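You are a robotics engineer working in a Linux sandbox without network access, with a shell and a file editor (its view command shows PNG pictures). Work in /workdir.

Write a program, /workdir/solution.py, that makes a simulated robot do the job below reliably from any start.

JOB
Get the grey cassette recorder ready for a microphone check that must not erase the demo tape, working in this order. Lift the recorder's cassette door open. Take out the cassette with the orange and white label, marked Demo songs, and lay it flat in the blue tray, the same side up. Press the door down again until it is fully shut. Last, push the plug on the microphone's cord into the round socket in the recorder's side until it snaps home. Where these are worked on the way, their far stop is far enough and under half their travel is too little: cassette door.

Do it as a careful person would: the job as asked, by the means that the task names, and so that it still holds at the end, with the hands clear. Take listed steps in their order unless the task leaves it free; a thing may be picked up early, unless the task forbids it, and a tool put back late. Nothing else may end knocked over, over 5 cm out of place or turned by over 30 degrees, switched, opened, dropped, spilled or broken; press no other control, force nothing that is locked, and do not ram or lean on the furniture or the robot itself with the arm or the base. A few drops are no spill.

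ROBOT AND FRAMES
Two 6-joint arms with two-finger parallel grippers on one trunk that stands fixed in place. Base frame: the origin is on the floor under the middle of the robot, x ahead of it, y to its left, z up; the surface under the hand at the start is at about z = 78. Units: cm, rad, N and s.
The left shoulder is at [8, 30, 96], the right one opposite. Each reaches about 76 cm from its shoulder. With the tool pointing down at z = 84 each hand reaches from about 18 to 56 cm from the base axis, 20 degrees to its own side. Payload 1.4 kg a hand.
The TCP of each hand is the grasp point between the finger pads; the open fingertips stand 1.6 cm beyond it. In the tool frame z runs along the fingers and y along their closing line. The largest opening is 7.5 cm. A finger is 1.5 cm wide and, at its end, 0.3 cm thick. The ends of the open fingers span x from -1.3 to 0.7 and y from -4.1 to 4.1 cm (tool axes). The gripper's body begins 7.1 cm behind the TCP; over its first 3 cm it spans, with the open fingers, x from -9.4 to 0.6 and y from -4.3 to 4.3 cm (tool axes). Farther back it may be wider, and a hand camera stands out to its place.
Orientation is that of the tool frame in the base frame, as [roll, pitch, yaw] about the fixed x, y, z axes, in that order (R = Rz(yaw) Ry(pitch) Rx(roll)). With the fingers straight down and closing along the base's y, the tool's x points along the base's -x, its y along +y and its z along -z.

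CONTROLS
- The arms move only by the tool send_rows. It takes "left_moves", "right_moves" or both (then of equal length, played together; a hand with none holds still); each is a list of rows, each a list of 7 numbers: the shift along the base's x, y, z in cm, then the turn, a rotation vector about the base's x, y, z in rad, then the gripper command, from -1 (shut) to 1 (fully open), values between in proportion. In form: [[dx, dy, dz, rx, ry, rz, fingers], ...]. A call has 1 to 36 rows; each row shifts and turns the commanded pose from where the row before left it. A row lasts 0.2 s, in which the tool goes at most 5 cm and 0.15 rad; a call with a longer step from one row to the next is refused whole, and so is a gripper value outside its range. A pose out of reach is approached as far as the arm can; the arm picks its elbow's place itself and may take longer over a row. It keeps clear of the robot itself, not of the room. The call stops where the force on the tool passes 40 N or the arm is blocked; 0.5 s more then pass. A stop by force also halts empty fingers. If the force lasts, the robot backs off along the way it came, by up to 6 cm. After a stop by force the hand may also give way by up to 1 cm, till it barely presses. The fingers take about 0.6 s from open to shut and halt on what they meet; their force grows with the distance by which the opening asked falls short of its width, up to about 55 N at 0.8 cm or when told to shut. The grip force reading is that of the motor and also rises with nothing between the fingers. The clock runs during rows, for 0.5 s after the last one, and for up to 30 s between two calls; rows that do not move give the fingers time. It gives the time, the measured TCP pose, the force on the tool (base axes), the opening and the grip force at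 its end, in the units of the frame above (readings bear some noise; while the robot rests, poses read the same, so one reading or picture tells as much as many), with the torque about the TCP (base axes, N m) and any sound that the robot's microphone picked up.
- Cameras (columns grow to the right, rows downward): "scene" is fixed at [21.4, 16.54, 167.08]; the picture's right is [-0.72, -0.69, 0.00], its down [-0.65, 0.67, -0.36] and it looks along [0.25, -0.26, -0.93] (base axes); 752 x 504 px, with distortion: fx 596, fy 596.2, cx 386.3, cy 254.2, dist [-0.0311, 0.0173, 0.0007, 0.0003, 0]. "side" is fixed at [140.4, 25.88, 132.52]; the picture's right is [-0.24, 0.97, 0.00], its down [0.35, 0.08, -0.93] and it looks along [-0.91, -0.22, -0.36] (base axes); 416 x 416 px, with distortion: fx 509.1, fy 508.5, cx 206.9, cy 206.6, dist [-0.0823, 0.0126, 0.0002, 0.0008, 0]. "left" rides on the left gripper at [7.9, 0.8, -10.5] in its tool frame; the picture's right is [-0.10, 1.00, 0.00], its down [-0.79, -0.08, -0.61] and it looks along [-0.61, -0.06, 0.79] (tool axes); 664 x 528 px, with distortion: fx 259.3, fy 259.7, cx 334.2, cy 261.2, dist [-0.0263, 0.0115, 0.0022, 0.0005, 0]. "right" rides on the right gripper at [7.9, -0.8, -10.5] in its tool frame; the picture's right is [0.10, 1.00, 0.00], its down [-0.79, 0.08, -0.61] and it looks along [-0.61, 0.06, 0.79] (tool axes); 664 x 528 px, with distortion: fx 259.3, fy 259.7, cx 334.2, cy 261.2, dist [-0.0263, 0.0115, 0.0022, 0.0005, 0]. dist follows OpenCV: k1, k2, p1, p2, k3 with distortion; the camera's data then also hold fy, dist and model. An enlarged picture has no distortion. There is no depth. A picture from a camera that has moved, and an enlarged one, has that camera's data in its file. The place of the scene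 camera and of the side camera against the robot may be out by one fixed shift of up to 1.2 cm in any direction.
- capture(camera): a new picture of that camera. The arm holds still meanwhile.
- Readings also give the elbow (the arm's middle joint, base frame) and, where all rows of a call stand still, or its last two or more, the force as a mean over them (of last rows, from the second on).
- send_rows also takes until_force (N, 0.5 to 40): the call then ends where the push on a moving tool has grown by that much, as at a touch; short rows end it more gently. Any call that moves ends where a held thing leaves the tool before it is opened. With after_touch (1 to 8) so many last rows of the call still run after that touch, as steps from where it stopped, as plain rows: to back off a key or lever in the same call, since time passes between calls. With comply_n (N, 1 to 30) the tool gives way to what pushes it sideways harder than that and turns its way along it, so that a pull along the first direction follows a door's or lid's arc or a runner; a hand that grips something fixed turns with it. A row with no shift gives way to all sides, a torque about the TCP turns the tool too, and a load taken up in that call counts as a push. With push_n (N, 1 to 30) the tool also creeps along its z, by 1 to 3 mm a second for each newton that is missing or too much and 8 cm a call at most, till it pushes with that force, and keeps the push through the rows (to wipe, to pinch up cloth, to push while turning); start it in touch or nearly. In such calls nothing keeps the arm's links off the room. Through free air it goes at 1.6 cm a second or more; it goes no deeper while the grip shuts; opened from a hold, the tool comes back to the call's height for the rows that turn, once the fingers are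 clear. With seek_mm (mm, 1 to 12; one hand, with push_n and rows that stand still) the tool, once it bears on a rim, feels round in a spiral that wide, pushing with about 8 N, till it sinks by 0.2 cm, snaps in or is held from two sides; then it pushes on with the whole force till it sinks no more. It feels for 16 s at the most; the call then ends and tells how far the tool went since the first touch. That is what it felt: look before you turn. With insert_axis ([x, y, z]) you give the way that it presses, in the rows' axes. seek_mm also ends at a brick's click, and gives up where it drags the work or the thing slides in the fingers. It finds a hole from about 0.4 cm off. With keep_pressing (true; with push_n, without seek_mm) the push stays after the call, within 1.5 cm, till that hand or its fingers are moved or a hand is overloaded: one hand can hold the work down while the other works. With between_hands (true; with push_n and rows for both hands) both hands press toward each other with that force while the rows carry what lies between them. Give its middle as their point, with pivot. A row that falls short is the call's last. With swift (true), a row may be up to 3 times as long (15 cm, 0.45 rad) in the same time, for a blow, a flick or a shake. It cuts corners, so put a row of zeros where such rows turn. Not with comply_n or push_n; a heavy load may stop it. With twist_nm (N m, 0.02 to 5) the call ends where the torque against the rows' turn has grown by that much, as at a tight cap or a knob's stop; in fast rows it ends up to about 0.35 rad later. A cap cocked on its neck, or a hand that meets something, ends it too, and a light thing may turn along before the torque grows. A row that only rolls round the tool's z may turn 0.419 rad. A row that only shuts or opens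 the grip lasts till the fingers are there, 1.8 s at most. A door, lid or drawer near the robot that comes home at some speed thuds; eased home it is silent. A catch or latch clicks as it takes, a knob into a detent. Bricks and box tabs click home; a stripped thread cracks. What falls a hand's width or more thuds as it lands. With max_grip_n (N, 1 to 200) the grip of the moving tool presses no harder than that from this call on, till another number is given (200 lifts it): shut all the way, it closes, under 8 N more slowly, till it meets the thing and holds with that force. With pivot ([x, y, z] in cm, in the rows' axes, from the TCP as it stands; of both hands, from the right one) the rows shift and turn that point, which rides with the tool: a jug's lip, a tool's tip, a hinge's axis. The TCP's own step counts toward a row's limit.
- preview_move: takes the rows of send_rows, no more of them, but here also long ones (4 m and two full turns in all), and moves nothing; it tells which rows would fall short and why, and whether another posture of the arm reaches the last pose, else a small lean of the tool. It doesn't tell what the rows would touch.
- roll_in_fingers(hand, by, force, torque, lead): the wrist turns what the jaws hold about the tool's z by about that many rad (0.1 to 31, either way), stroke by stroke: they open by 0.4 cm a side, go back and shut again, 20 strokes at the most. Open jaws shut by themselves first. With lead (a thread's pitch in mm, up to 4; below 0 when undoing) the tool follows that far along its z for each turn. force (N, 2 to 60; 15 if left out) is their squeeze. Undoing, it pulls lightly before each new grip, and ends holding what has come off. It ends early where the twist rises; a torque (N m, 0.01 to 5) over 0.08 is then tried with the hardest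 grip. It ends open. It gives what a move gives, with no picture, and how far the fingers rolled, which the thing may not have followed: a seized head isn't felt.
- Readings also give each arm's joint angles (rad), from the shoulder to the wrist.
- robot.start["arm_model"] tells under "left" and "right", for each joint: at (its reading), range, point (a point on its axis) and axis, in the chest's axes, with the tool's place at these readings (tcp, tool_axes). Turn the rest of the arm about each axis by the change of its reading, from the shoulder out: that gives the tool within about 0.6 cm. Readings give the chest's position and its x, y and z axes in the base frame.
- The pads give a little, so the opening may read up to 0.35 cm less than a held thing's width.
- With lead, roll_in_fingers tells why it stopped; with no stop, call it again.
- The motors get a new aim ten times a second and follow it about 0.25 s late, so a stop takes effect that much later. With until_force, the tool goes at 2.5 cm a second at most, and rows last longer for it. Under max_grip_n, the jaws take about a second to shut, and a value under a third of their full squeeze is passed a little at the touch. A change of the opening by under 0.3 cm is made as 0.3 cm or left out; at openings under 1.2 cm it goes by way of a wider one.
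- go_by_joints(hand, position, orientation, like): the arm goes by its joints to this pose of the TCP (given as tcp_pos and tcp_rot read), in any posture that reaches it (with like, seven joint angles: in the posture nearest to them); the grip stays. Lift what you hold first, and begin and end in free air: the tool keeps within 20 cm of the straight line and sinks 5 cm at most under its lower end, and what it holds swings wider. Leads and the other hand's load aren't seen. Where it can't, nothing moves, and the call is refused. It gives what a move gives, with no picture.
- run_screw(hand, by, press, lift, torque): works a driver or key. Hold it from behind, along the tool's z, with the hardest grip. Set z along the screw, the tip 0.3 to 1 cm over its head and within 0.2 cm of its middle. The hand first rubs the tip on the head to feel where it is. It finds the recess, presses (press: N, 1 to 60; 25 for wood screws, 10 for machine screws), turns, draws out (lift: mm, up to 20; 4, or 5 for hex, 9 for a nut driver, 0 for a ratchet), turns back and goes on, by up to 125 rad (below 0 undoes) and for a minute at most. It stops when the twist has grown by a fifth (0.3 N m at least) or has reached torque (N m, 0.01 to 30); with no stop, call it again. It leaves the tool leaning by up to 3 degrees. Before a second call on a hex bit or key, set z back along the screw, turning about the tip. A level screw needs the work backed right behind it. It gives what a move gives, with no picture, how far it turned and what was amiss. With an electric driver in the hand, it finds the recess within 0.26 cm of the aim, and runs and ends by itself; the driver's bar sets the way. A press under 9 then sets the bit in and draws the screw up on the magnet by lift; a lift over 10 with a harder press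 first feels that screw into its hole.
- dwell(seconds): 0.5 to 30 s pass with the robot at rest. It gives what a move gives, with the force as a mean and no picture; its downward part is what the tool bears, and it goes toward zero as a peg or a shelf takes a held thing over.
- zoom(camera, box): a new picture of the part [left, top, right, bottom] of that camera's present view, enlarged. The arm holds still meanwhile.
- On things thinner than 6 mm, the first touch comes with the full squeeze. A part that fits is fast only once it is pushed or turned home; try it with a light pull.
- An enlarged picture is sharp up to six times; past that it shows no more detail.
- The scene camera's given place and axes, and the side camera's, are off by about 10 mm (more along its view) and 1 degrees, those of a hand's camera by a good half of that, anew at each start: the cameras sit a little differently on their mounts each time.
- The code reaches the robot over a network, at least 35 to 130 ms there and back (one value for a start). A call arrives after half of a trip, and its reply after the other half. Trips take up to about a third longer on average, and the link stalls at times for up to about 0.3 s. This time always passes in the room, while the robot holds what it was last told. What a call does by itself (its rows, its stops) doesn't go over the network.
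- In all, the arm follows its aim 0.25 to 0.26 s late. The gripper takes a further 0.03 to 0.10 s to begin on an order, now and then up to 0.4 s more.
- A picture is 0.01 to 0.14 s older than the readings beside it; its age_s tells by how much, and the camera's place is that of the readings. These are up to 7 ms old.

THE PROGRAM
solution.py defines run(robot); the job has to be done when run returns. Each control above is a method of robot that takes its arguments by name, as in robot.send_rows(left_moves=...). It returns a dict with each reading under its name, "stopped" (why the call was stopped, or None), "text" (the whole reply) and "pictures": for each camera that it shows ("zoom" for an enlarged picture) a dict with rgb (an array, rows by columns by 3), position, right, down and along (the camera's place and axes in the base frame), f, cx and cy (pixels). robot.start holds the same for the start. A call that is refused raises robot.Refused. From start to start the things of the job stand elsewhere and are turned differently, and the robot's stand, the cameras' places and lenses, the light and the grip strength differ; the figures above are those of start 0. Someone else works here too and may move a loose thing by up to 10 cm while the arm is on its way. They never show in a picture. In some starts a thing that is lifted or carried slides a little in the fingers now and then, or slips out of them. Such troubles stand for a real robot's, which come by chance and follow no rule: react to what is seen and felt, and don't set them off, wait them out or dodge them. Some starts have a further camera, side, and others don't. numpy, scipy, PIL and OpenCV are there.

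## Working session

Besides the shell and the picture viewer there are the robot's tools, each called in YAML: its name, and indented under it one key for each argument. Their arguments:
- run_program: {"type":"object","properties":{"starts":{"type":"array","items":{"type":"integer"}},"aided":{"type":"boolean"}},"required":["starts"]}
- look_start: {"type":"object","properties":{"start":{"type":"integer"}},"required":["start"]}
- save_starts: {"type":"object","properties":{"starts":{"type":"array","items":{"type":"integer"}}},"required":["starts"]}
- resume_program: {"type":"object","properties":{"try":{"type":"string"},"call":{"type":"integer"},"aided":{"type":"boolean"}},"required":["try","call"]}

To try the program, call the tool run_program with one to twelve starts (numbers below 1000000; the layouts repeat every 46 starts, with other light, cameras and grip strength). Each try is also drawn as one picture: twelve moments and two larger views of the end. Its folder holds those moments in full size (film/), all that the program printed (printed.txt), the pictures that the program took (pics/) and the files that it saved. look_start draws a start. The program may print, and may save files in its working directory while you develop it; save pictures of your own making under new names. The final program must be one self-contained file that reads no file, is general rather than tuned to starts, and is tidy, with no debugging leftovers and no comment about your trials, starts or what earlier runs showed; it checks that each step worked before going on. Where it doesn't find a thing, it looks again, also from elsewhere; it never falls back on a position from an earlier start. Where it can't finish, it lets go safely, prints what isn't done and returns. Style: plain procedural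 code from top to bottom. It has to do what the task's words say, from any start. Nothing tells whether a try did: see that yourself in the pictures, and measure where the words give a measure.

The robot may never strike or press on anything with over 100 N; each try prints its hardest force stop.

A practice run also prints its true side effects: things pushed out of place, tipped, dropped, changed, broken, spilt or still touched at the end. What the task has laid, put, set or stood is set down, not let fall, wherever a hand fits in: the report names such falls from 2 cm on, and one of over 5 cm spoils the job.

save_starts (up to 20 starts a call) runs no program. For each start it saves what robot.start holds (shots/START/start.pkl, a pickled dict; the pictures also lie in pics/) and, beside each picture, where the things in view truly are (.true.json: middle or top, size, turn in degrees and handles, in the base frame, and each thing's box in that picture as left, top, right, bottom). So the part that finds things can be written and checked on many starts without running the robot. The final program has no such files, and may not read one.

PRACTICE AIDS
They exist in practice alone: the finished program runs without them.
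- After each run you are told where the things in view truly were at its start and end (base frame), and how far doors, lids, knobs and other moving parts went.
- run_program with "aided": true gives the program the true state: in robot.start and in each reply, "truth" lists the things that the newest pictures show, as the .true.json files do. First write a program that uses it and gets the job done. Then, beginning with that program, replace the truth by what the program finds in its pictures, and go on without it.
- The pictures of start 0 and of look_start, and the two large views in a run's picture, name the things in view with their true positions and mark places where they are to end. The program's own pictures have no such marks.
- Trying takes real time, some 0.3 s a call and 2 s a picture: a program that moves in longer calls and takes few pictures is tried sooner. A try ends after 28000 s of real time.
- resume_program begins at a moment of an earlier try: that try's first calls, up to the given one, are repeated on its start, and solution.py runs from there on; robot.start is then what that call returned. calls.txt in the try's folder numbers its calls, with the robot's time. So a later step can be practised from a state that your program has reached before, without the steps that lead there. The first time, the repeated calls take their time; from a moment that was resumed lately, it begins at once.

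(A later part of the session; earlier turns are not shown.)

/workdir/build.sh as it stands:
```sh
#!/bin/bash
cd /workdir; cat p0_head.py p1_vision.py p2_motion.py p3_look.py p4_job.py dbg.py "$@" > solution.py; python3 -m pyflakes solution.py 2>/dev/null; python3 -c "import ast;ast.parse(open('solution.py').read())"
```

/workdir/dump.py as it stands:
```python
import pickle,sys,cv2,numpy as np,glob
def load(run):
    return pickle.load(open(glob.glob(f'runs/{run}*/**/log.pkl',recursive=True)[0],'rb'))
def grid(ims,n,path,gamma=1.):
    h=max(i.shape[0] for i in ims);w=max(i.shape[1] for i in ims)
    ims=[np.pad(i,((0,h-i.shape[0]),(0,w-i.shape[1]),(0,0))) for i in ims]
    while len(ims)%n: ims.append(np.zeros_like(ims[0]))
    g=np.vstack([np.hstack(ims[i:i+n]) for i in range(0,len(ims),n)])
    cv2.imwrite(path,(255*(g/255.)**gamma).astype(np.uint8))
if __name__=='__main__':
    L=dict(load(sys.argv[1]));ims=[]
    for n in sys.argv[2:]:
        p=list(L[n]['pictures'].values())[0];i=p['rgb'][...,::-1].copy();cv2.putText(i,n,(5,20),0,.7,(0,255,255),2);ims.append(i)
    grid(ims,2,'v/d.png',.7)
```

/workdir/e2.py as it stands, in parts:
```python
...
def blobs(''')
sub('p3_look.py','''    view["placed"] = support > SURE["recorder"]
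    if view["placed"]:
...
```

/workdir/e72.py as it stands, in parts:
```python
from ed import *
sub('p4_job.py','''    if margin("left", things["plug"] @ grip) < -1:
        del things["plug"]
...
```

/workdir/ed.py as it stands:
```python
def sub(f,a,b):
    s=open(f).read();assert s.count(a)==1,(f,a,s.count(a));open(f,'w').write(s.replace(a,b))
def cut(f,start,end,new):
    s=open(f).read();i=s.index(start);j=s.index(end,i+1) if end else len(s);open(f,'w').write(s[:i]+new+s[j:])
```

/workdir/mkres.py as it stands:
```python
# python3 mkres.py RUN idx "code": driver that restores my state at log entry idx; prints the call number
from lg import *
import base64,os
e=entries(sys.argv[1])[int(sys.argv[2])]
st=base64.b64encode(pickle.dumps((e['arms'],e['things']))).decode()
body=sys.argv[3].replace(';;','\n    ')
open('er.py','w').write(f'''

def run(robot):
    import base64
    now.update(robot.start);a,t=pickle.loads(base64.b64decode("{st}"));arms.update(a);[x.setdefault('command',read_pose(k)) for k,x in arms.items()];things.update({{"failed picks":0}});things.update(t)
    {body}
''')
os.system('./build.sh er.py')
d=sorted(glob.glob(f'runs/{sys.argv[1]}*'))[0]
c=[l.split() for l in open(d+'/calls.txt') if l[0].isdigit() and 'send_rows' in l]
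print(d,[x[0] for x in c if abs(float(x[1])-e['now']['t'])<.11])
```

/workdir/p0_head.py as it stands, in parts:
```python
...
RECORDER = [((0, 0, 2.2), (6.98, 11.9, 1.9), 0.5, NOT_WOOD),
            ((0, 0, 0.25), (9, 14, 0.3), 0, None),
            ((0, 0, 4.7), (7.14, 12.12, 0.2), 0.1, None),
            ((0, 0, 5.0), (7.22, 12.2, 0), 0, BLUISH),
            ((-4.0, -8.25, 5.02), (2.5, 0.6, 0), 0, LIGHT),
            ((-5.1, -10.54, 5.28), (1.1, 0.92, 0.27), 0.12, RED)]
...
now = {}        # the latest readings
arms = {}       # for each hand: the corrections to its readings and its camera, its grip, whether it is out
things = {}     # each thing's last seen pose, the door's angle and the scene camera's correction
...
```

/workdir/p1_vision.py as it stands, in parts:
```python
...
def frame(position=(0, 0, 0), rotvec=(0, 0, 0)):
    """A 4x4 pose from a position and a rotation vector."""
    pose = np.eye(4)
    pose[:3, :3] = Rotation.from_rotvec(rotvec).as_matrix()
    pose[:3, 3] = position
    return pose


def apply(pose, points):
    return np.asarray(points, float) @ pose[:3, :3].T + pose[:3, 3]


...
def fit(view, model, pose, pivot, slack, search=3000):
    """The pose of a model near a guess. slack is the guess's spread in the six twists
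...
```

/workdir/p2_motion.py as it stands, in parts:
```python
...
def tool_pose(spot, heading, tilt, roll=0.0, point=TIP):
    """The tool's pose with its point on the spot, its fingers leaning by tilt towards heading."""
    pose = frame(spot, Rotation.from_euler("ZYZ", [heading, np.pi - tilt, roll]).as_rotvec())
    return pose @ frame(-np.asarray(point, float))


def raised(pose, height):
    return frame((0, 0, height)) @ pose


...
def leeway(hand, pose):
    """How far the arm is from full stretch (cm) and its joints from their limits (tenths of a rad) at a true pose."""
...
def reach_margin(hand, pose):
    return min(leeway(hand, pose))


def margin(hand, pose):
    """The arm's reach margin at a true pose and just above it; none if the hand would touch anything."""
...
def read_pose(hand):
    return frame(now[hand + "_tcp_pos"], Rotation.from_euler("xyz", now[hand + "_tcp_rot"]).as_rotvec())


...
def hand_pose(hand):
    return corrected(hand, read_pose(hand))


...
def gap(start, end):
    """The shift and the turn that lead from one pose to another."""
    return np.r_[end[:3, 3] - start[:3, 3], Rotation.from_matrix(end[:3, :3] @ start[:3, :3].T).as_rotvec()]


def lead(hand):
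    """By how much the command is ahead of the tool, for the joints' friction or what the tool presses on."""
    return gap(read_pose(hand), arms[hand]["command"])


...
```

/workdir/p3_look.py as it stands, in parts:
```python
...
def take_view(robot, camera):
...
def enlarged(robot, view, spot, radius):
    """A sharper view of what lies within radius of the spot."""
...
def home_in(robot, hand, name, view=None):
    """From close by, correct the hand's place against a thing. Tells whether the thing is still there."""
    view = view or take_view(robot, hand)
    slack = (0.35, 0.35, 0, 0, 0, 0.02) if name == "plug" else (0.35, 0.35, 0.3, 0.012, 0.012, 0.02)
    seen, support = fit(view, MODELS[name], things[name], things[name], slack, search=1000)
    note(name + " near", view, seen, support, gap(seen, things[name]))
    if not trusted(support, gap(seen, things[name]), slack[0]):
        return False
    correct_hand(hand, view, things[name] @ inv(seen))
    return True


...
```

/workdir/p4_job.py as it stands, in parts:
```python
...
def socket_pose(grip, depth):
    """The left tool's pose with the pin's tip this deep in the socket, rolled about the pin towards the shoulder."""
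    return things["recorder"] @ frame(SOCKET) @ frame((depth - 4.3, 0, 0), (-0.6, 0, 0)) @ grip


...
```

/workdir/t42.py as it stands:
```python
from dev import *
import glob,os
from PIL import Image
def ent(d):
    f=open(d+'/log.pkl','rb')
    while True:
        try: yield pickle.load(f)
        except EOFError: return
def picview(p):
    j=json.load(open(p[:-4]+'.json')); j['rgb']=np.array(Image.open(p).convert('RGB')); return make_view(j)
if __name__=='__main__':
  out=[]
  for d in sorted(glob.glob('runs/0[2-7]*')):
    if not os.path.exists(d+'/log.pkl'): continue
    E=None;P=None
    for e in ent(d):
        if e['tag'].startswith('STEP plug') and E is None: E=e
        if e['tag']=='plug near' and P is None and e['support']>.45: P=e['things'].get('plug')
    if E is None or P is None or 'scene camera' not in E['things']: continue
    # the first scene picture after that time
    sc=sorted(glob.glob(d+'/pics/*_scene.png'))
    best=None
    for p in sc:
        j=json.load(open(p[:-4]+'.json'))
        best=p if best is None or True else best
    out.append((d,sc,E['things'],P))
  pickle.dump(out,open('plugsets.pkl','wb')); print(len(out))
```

```bash
cd /workdir && cat > t45.py <<'E'
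from t42 import *
L=list(ent('runs/074_start66'))
e=L[3];things.update(e['things']);arms.update(e['arms']);now.update(e['now'])
grip = tool_pose((-0.3, 0, -0.42), 0, radians(35))
P=things['plug']@grip
print(leeway('left',P),leeway('left',raised(P,2.5)),margin('left',P),leeway('left',hand_pose('left')),lead('left'),now['left_joint angles'],now['left_contact_force'],now['stopped'])
for t in (35,40,45,50): 
  for r in (0,-.3): print(t,r,np.round(leeway('left',things['plug']@frame(rotvec=(r,0,0))@tool_pose((-0.3, 0, -0.42), 0, radians(t))),2),margin('left',things['plug']@frame(rotvec=(r,0,0))@tool_pose((-0.3, 0, -0.42), 0, radians(t))))
print(np.round(leeway('left',socket_pose(grip,3)),2))
E
python3 t45.py; sed -n 1,14p runs/074_start66/calls.txt
```

```text
(np.float64(-0.022609250024082428), np.float64(5.535105662974422)) (np.float64(-0.3773731759255199), np.float64(5.057315926812926)) -0.3773731759255199 (np.float64(2.848316495778292), np.float64(8.342728670540975)) [-0.19  0.11  0.36  0.01 -0.   -0.  ] [0.543, 1.072, 0.0, 0.915, 0.691, 1.908, 0.511] [8.9, -5.1, -1.0] None
35 0 [-0.02  5.54] -0.3773731759255199
35 -0.3 [ 3.76 10.52] 3.440361080333858
40 0 [1.83 9.16] 1.503141423849641
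40 -0.3 [5.5  9.87] 5.2141916266060875
45 0 [ 3.62 10.74] 3.337249938933553
45 -0.3 [7.14 9.43] 6.893891854161687
50 0 [ 5.34 10.17] -inf
50 -0.3 [8.64 9.14] -inf
[6.34 9.52]
1 0.8 s send_rows
2 0.9 s capture
3 1.1 s zoom
4 2.4 s send_rows
5 2.5 s capture
6 2.6 s zoom
7 3.2 s capture
8 8.3 s zoom
9 10.5 s send_rows
10 12.9 s send_rows
11 12.9 s capture
12 16.7 s send_rows
13 17.7 s send_rows
14 20.1 s send_rows
```

```bash
cd /workdir && cat > t46.py <<'E'
from dev import *
for c in [(54,10),(54,15),(59,10),(59,15),(64,0),(64,10),(69,5),(69,0),(64,-5)]:
    things['recorder']=frame((*c,78));P=frame((c[0]-16.8,c[1]+.1,78.6),(0,0,radians(-10)))
    print(c,[round(float(reach_margin('left',P@tool_pose((-0.3, 0, -0.42), 0, radians(t)))),1) for t in (35,40,45)])
E
python3 t46.py; cat > e73.py <<'E'
from ed import *
sub('p4_job.py','''    grip = tool_pose((-0.3, 0, -0.42), 0, radians(35))
    if not pick_plug''','''    grips = [tool_pose((-0.3, 0, -0.42), 0, tilt) for tilt in radians([35, 40, 45])]
    grip = max(grips, key=lambda option: min(reach_margin("left", things["plug"] @ option), 2.5))
    if not pick_plug''')
E
python3 e73.py && python3 mkres.py 071_start66 85 'things["plug"]=levelled(things["recorder"]@frame(SOCKET)@frame((-0.4,0,0)),DESK+.6);;for k in range(3):;;    note("STEP plug");;    r="plug" in things and plug_in(robot);print(r);;    if r: break;;    survey_recorder(robot);;let_go(robot)'
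```

```text
(54, 10) [2.9, 2.7, 2.6]
(54, 15) [2.0, 1.8, 1.8]
(59, 10) [4.0, 3.8, 3.7]
(59, 15) [3.3, 3.1, 3.0]
(64, 0) [7.0, 6.6, 6.4]
(64, 10) [5.3, 5.0, 4.8]
(69, 5) [7.4, 7.0, 6.7]
(69, 0) [8.0, 7.9, 7.5]
(64, -5) [8.2, 7.8, 7.5]
runs/071_start66 ['360']
```

resume_program:
  try: "071_start66"
  call: 360

```text
start 66: the program ran to its end; ended at 394 s after 18 calls; force stops 0; side effects: none; picture: runs/075_start66/film.png
truly, at the start (base frame, cm): cassette door middle [69.0, 2.6, 83.8], turned to -0.0 degrees (shut 0.0, open 100.0); cassette tape middle [69.8, 2.8, 84.5], turned -9.0 degrees; blue battery tray middle [56.8, -17.1, 78.7], turned 48.0 degrees; microphone plug middle [52.2, 5.1, 78.6], turned -100.0 degrees; recorder microphone socket middle [61.5, 2.0, 80.4], turned -90.0 degrees; microphone cord middle [50.6, 24.4, 79.0]; microphone middle [63.6, 47.8, 79.9], turned 145.0 degrees; recorder record button middle [63.9, -5.6, 83.2], slid to -0.0 (shut 0.0, open 0.3); recorder play button middle [67.3, -5.6, 83.2], slid to -0.0 (shut 0.0, open 0.3); metronome catch middle [73.4, 43.4, 81.5], slid to 1.59 (shut 0.0, open 1.6); tempo weight middle [75.4, 41.7, 92.2], slid to 4.0 (shut 0.0, open 8.5); usb stick middle [75.6, -37.5, 78.4], turned 90.0 degrees; recorder mains cord middle [75.9, 19.1, 81.5]; usb stick middle [75.6, -41.0, 78.4], turned 90.0 degrees; metronome pendulum middle [75.3, 44.8, 82.1], turned to 16.8 degrees (shut -36.0, open 36.0); cassette recorder middle [69.0, 5.0, 80.5], turned 0.0 degrees
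truly, at the end (base frame, cm): cassette door middle [69.3, 2.6, 83.8], turned to -0.0 degrees (shut 0.0, open 100.0); cassette tape middle [57.0, -16.6, 78.8], turned 47.0 degrees; blue battery tray middle [56.5, -17.1, 78.7], turned 48.0 degrees; microphone plug middle [59.7, 1.2, 78.6], turned -85.0 degrees; recorder microphone socket middle [61.8, 2.0, 80.4], turned -90.0 degrees; microphone cord middle [56.8, 19.6, 78.4]; microphone middle [67.2, 45.0, 79.9], turned -92.0 degrees; metronome catch middle [73.4, 43.4, 81.5], slid to 1.59 (shut 0.0, open 1.6); tempo weight middle [75.4, 41.7, 92.2], slid to 4.0 (shut 0.0, open 8.5); recorder record button middle [64.3, -5.6, 83.2], slid to -0.0 (shut 0.0, open 0.3); usb stick middle [75.6, -37.5, 78.4], turned 90.0 degrees; metronome pendulum middle [75.3, 44.8, 82.1], turned to 16.8 degrees (shut -36.0, open 36.0); usb stick middle [75.6, -41.0, 78.4], turned 90.0 degrees; recorder play button middle [67.7, -5.6, 83.2], slid to -0.0 (shut 0.0, open 0.3); rechargeable battery middle [79.0, -32.0, 78.7], turned -180.0 degrees; rechargeable battery middle [79.0, -28.0, 78.7], turned -180.0 degrees
truly, parts that move: cassette door turns from 0 (shut) to 100 (open) degrees: -0 at the start, -0 to -0 on the way, -0 at the end; recorder record button slides from 0 (shut) to 3 (open) mm: -0 at the start, -0 to -0 on the way, -0 at the end; recorder play button slides from 0 (shut) to 3 (open) mm: -0 at the start, -0 to -0 on the way, -0 at the end; metronome catch slides from 0 (shut) to 16 (open) mm: 15.9 at the start, 15.9 to 15.9 on the way, 15.9 at the end; tempo weight slides from 0 (shut) to 85 (open) mm: 40 at the start, 40 to 40 on the way, 40 at the end; metronome pendulum turns from -36 (shut) to 36 (open)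 degrees: 16.8 at the start, 16.8 to 16.8 on the way, 16.8 at the end; recorder rewind button slides from 0 (shut) to 3 (open) mm: -0 at the start, -0 to -0 on the way, -0 at the end; recorder volume knob turns from 0 (shut) to 270 (open) degrees: 135 at the start, 135 to 135 on the way, 135 at the end
False
False
False
```

```bash
cd /workdir && python3 lg.py 075_start66 0:40 -t | cut -c1-220
```

```text
0 t359.8 STEP plug    
1 t364.1 look left [68.56  4.07 77.98] y-0.2 0.67 [ 0.15 -0.4  -0.13] [-0.9 -0.9 -0. ]  
2 t364.1 plug left [59.23 -0.25 78.6 ] y4.1 0.43  
3 t367.2 plug near left [59.2  -0.51 78.6 ] y4.4 0.26 [0.03 0.26 0.  ] [ 0.   0.  -0.3]  
4 t375.9 recorder scene [68.91  3.46 78.  ] y-0.2 0.73  
5 t375.9 STEP plug    
6 t375.9 recorder scene [68.91  3.46 78.  ] y-0.2 0.73  
7 t375.9 STEP plug    
8 t375.9 recorder scene [68.91  3.46 78.  ] y-0.2 0.73  
```

```bash
cd /workdir && python3 lg.py 075_start66 2 3
```

```text
(no output)
```

View /workdir/v/d.png

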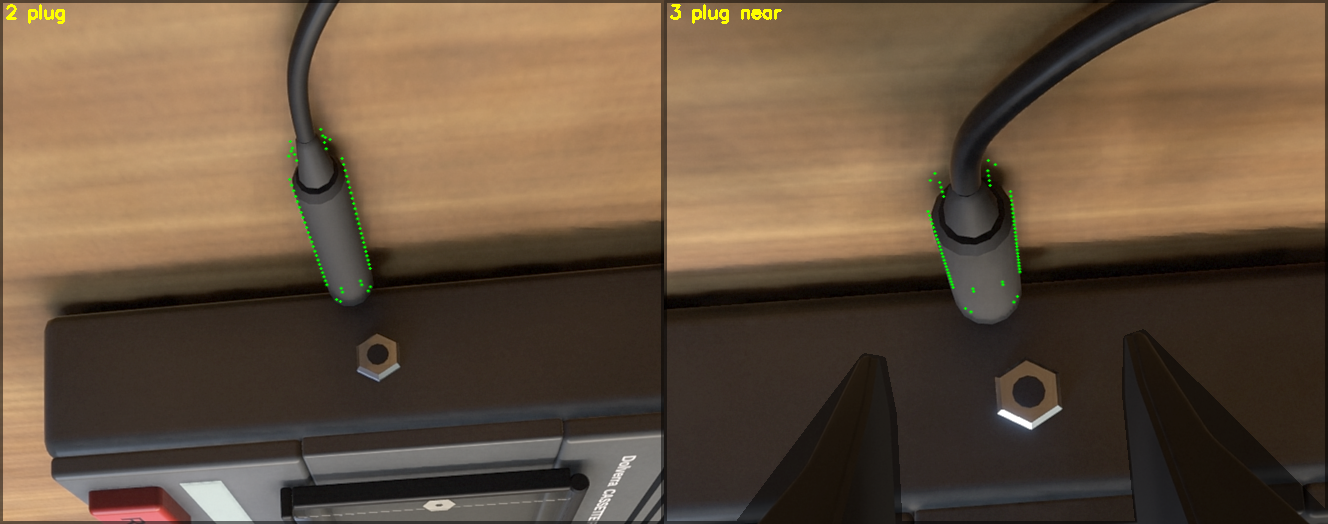

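```bash
cd /workdir && cat > e74.py <<'E'
from ed import *
sub('p3_look.py','''    slack = (0.35, 0.35, 0, 0, 0, 0.02) if name == "plug" else (0.35, 0.35, 0.3, 0.012, 0.012, 0.02)
''','''    loose, least = (0.0, 0.18) if name == "plug" else (1.0, 0.33)
    slack = (0.35, 0.35, 0.3 * loose, 0.012 * loose, 0.012 * loose, 0.02)
''')
sub('p3_look.py','''gap(seen, things[name]), slack[0]):''','''gap(seen, things[name]), slack[0], least):''')
E
python3 e74.py && python3 mkres.py 071_start66 85 'things["plug"]=levelled(things["recorder"]@frame(SOCKET)@frame((-0.4,0,0)),DESK+.6);;for k in range(3):;;    note("STEP plug");;    r="plug" in things and plug_in(robot);print(r);;    if r: break;;    survey_recorder(robot);;let_go(robot)'
```

```text
runs/071_start66 ['360']
```

resume_program:
  try: "071_start66"
  call: 360

```text
start 66: the program ran to its end; ended at 455 s after 93 calls; force stops 0; side effects: none; picture: runs/076_start66/film.png
truly, at the start (base frame, cm): cassette door middle [69.0, 2.6, 83.8], turned to -0.0 degrees (shut 0.0, open 100.0); cassette tape middle [69.8, 2.8, 84.5], turned -9.0 degrees; blue battery tray middle [56.8, -17.1, 78.7], turned 48.0 degrees; microphone plug middle [52.2, 5.1, 78.6], turned -100.0 degrees; recorder microphone socket middle [61.5, 2.0, 80.4], turned -90.0 degrees; microphone cord middle [50.6, 24.4, 79.0]; microphone middle [63.6, 47.8, 79.9], turned 145.0 degrees; recorder record button middle [63.9, -5.6, 83.2], slid to -0.0 (shut 0.0, open 0.3); recorder play button middle [67.3, -5.6, 83.2], slid to -0.0 (shut 0.0, open 0.3); metronome catch middle [73.4, 43.4, 81.5], slid to 1.59 (shut 0.0, open 1.6); tempo weight middle [75.4, 41.7, 92.2], slid to 4.0 (shut 0.0, open 8.5); usb stick middle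 [75.6, -37.5, 78.4], turned 90.0 degrees; recorder mains cord middle [75.9, 19.1, 81.5]; usb stick middle [75.6, -41.0, 78.4], turned 90.0 degrees; metronome pendulum middle [75.3, 44.8, 82.1], turned to 16.8 degrees (shut -36.0, open 36.0); cassette recorder middle [69.0, 5.0, 80.5], turned 0.0 degrees
truly, at the end (base frame, cm): cassette door middle [70.3, 2.3, 83.8], turned to -0.0 degrees (shut 0.0, open 100.0); cassette tape middle [57.0, -16.6, 78.8], turned 47.0 degrees; blue battery tray middle [56.5, -17.1, 78.7], turned 48.0 degrees; microphone plug middle [60.8, 1.3, 80.4], turned -87.0 degrees; recorder microphone socket middle [62.8, 1.4, 80.4], turned -87.0 degrees; microphone cord middle [57.3, 19.4, 78.6]; microphone middle [67.2, 45.0, 79.9], turned -92.0 degrees; metronome catch middle [73.4, 43.4, 81.5], slid to 1.59 (shut 0.0, open 1.6); tempo weight middle [75.4, 41.7, 92.2], slid to 4.0 (shut 0.0, open 8.5); metronome pendulum middle [75.3, 44.8, 82.1], turned to 16.8 degrees (shut -36.0, open 36.0); usb stick middle [75.6, -37.5, 78.4], turned 90.0 degrees; recorder record button middle [65.6, -6.1, 83.2], slid to -0.0 (shut 0.0, open 0.3); usb stick middle [75.6, -41.0, 78.4], turned 90.0 degrees; recorder play button middle [69.0, -5.9, 83.2], slid to -0.0 (shut 0.0, open 0.3); recorder mains cord middle [76.1, 19.1, 81.5]; rechargeable battery middle [79.0, -32.0, 78.7], turned -180.0 degrees
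truly, parts that move: cassette door turns from 0 (shut) to 100 (open) degrees: -0 at the start, -0 to -0 on the way, -0 at the end; recorder record button slides from 0 (shut) to 3 (open) mm: -0 at the start, -0 to -0 on the way, -0 at the end; recorder play button slides from 0 (shut) to 3 (open) mm: -0 at the start, -0 to -0 on the way, -0 at the end; metronome catch slides from 0 (shut) to 16 (open) mm: 15.9 at the start, 15.9 to 15.9 on the way, 15.9 at the end; tempo weight slides from 0 (shut) to 85 (open) mm: 40 at the start, 40 to 40 on the way, 40 at the end; metronome pendulum turns from -36 (shut) to 36 (open) degrees: 16.8 at the start, 16.8 to 16.8 on the way, 16.8 at the end; recorder rewind button slides from 0 (shut) to 3 (open) mm: -0 at the start, -0 to -0 on the way, -0 at the end; recorder volume knob turns from 0 (shut) to 270 (open) degrees: 135 at the start, 135 to 135 on the way, 135 at the end
True
```

```bash
cd /workdir && python3 lg.py 076_start66 0:40 -t | cut -c1-220
```

```text
0 t359.8 STEP plug    
1 t364.0 look left [68.56  4.03 77.97] y-0.3 0.67 [ 0.16 -0.39 -0.13] [-0.9 -0.9  0. ]  
2 t364.0 plug left [59.25 -0.25 78.6 ] y4.1 0.43  
3 t366.8 plug near left [59.25 -0.49 78.6 ] y4.2 0.25 [-0.    0.25  0.  ] [ 0.   0.  -0.1]  
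4 t375.7 creep  [-0.22  0.08 -0.03] [ 0.2  0.5 -0.3] [-0.59  0.29 -1.16] [ 0.6  0.8 -0. ] glide/pick_plug 36/1 6/1 43/1 -9/2 47/0 33/0 43/1 8/1 1/2 4/2 3/2  
5 t386.6 look right [68.87  3.35 77.95] y-0.7 0.54 [0.09 0.03 0.03] [0.2 0.  0.5]  
6 t408.1 creep  [-0.2  -0.14 -1.88] [-0.6  1.  -0.1] [-2.66 -1.43 -6.05] [-4.6  9.9 -0.8] hold_recorder/insert_plug 2/2 39/1 11/2 56/2 21/1 31/2 -7/1 6/2 3/2 -3/3 2/3 6/4 -3/3 5/3 -1/4 4/2 1/4 3/5 -1/4 3/5 -1/5 1/5 -1/5 
7 t409.3 pressing  [0.03 0.1  0.06] [-0.6  1.1  0.1] [-2.83 -1.67 -5.8 ] [-4.7 10.  -0.7]  
8 t409.3 look left [68.93  3.25 77.83] y-0.5 0.59 [0.09 0.07 0.35] [0.5 0.7 0.2]  
9 t412.5 socket left [68.94  3.55 78.  ] y-0.2 0.38 [0.04 0.09 0.  ] [ 0. -0.  0.]  
10 t412.5 pin left [54.64  0.39 80.1 ] y-0.8 0.40 [ 0.01 -0.01  0.06] [0.  0.9 0.3]  
11 t425.4 creep  [1.84 0.03 0.01] [-0.1 -1.3  0.8] [ 1.2   0.31 -0.43] [-0.1 -2.2  1.4] seat_plug/push_plug_home 48/4 15/5 50/7 28/6 39/5 35/4 31/5 25/4 30/9 35/5 18/4 4/8 2/13 8/14 3/14  
12 t427.0 seat  [2.96 0.04 0.04] -0.20  
13 t432.1 TEXT  heard: snap ['heard']  
14 t432.1 creep  [ 0.71 -0.11 -0.12] [ 0.2 -1.6  0.7] [ 2.06  1.26 -0.79] [ 1.1 -4.2  3.6] push_plug_home/insert_plug 1/14 2/15 -0/18 2/15 14/24  
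15 t449.4 look left [69.9   3.13 78.02] y0.8 0.64 [-0.9  0.5  0.1] [ 0.3  0.6 -1. ]  
16 t449.4 plug home left [59.75  0.25 80.46] y1.7 0.30 [ 0.04 -0.25  0.06] [0.  0.4 1.9]  
```

```bash
cd /workdir && cat >> dbg.py <<'E'


def where(robot, tag):
    view = enlarged(robot, take_view(robot, "scene"), apply(things["recorder"], (0, 0, 5)), 16)
    pose, support = fit(view, RECORDER[:1] + RECORDER[2:], things["recorder"], things["recorder"], (0.6, 0.6, 0, 0, 0, 0.04))
    g = gap(things["recorder"], pose)
    print(tag, g[:2].round(2), np.degrees(g[5]).round(1), round(support, 2), "L", read_pose("left")[:3, 3].round(2), "R", read_pose("right")[:3, 3].round(2), now["right_contact_force"], now.get("heard"))
E
python3 lg.py 071_start53 92:95 | cut -c1-150; python3 mkres.py 071_start53 93 'where(robot,"snap");;ease_off(robot,"left");;where(robot,"eased");;set_grip(robot,"left",4.0);;where(robot,"open");;ease_off(robot,"right");;where(robot,"right eased");;rise(robot,"right",6);;where(robot,"right up");;go_home(robot,["right"]);;rise(robot,"left",7);;where(robot,"left up")'
```

```text
92 t339.6 seat  [ 2.93  0.03 -0.03] -0.14  
93 t346.9 TEXT  heard: snap ['heard']  
94 t346.9 creep  [ 0.58 -0.26 -0.05] [ 0.7 -1.5  0.9] [ 4.08  1.05 -0.5 ] [ 3.3 -8.9  4.8] push_plug_home/insert_plug  
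runs/071_start53 ['338']
```

resume_program:
  try: "071_start53"
  call: 338

```text
start 53: the program ran to its end; ended at 370 s after 23 calls; force stops 0; side effects: none; picture: runs/077_start53/film.png
truly, at the start (base frame, cm): cassette door middle [64.0, 7.6, 83.8], turned to -0.0 degrees (shut 0.0, open 100.0); cassette tape middle [65.8, 7.4, 84.5], turned 7.0 degrees; blue battery tray middle [52.2, -12.9, 78.7], turned 93.0 degrees; microphone plug middle [47.2, 10.1, 78.6], turned -100.0 degrees; recorder microphone socket middle [56.5, 7.0, 80.4], turned -90.0 degrees; microphone cord middle [45.6, 29.4, 79.0]; usb stick middle [70.6, -32.5, 78.4], turned 90.0 degrees; microphone middle [58.6, 52.8, 79.9], turned 145.0 degrees; cassette recorder middle [64.0, 10.0, 80.5], turned 0.0 degrees; recorder mains cord middle [70.9, 24.1, 81.5]; usb stick middle [70.6, -36.0, 78.4], turned 90.0 degrees; metronome catch middle [68.4, 48.4, 81.5], slid to 1.59 (shut 0.0, open 1.6); tempo weight middle [70.4, 46.7, 92.2], slid to 4.0 (shut 0.0, open 8.5); recorder record button middle [58.9, -0.6, 83.2], slid to -0.0 (shut 0.0, open 0.3); rechargeable battery middle [74.0, -27.0, 78.7], turned -180.0 degrees; rechargeable battery middle [74.0, -23.0, 78.7], turned -180.0 degrees
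truly, at the end (base frame, cm): cassette door middle [64.0, 7.6, 83.8], turned to -0.0 degrees (shut 0.0, open 100.0); cassette tape middle [52.2, -12.9, 78.8], turned 92.0 degrees; blue battery tray middle [52.1, -13.0, 78.7], turned 92.0 degrees; microphone plug middle [54.5, 7.0, 80.4], turned -90.0 degrees; recorder microphone socket middle [56.5, 7.0, 80.4], turned -90.0 degrees; recorder record button middle [58.9, -0.6, 83.2], slid to -0.0 (shut 0.0, open 0.3); cassette recorder middle [64.0, 10.0, 80.5], turned 0.0 degrees; recorder play button middle [62.3, -0.6, 83.2], slid to -0.0 (shut 0.0, open 0.3); recorder rewind button middle [65.7, -0.6, 83.2], slid to -0.0 (shut 0.0, open 0.3); recorder volume knob middle [69.2, 2.0, 83.7], turned to 135.0 degrees (shut 0.0, open 270.0); microphone cord middle [51.4, 24.9, 78.7]; recorder stop button middle [69.1, -0.6, 83.2], slid to -0.0 (shut 0.0, open 0.3); recorder mains cord middle [70.9, 24.1, 81.5]; recorder mains plug middle [80.0, 20.0, 79.4], turned -180.0 degrees; usb stick middle [70.6, -32.5, 78.4], turned 90.0 degrees; usb stick middle [70.6, -36.0, 78.4], turned 90.0 degrees
truly, parts that move: cassette door turns from 0 (shut) to 100 (open) degrees: -0 at the start, -0 to 98.5 on the way, -0 at the end; metronome catch slides from 0 (shut) to 16 (open) mm: 15.9 at the start, 15.9 to 15.9 on the way, 15.9 at the end; tempo weight slides from 0 (shut) to 85 (open) mm: 40 at the start, 40 to 40 on the way, 40 at the end; recorder record button slides from 0 (shut) to 3 (open) mm: -0 at the start, -0 to -0 on the way, -0 at the end; recorder play button slides from 0 (shut) to 3 (open) mm: -0 at the start, -0 to -0 on the way, -0 at the end; recorder rewind button slides from 0 (shut) to 3 (open) mm: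 -0 at the start, -0 to -0 on the way, -0 at the end; recorder volume knob turns from 0 (shut) to 270 (open) degrees: 135 at the start, 135 to 135 on the way, 135 at the end; recorder stop button slides from 0 (shut) to 3 (open) mm: -0 at the start, -0 to -0 on the way, -0 at the end
snap [-0.01  0.01] 0.0 0.35 L [54.75  7.95 80.58] R [64.17  4.69 84.95] [3.6, 2.4, 4.6] snap
eased [-0.01  0.01] 0.0 0.35 L [54.63  7.91 80.69] R [64.17  4.7  84.98] [2.9, 1.0, 5.0] None
open [-0.    0.01] 0.0 0.34 L [55.03  7.83 80.99] R [64.17  4.7  84.98] [3.1, 1.6, 4.8] None
right eased [-0.    0.01] 0.0 0.34 L [55.03  7.83 80.99] R [64.16  4.88 85.25] [6.6, 3.3, 0.5] None
right up [-0.  0.] 0.1 0.36 L [55.02  7.83 81.  ] R [62.12  3.85 91.08] [12.5, 7.3, -1.3] None
left up [ 0.01 -0.  ] 0.1 0.48 L [52.98  8.8  87.86] R [ 37.99 -33.63  92.15] [3.0, 0.1, -0.5] None
```

```bash
cd /workdir && ./build.sh
```

```text
(no output)
```

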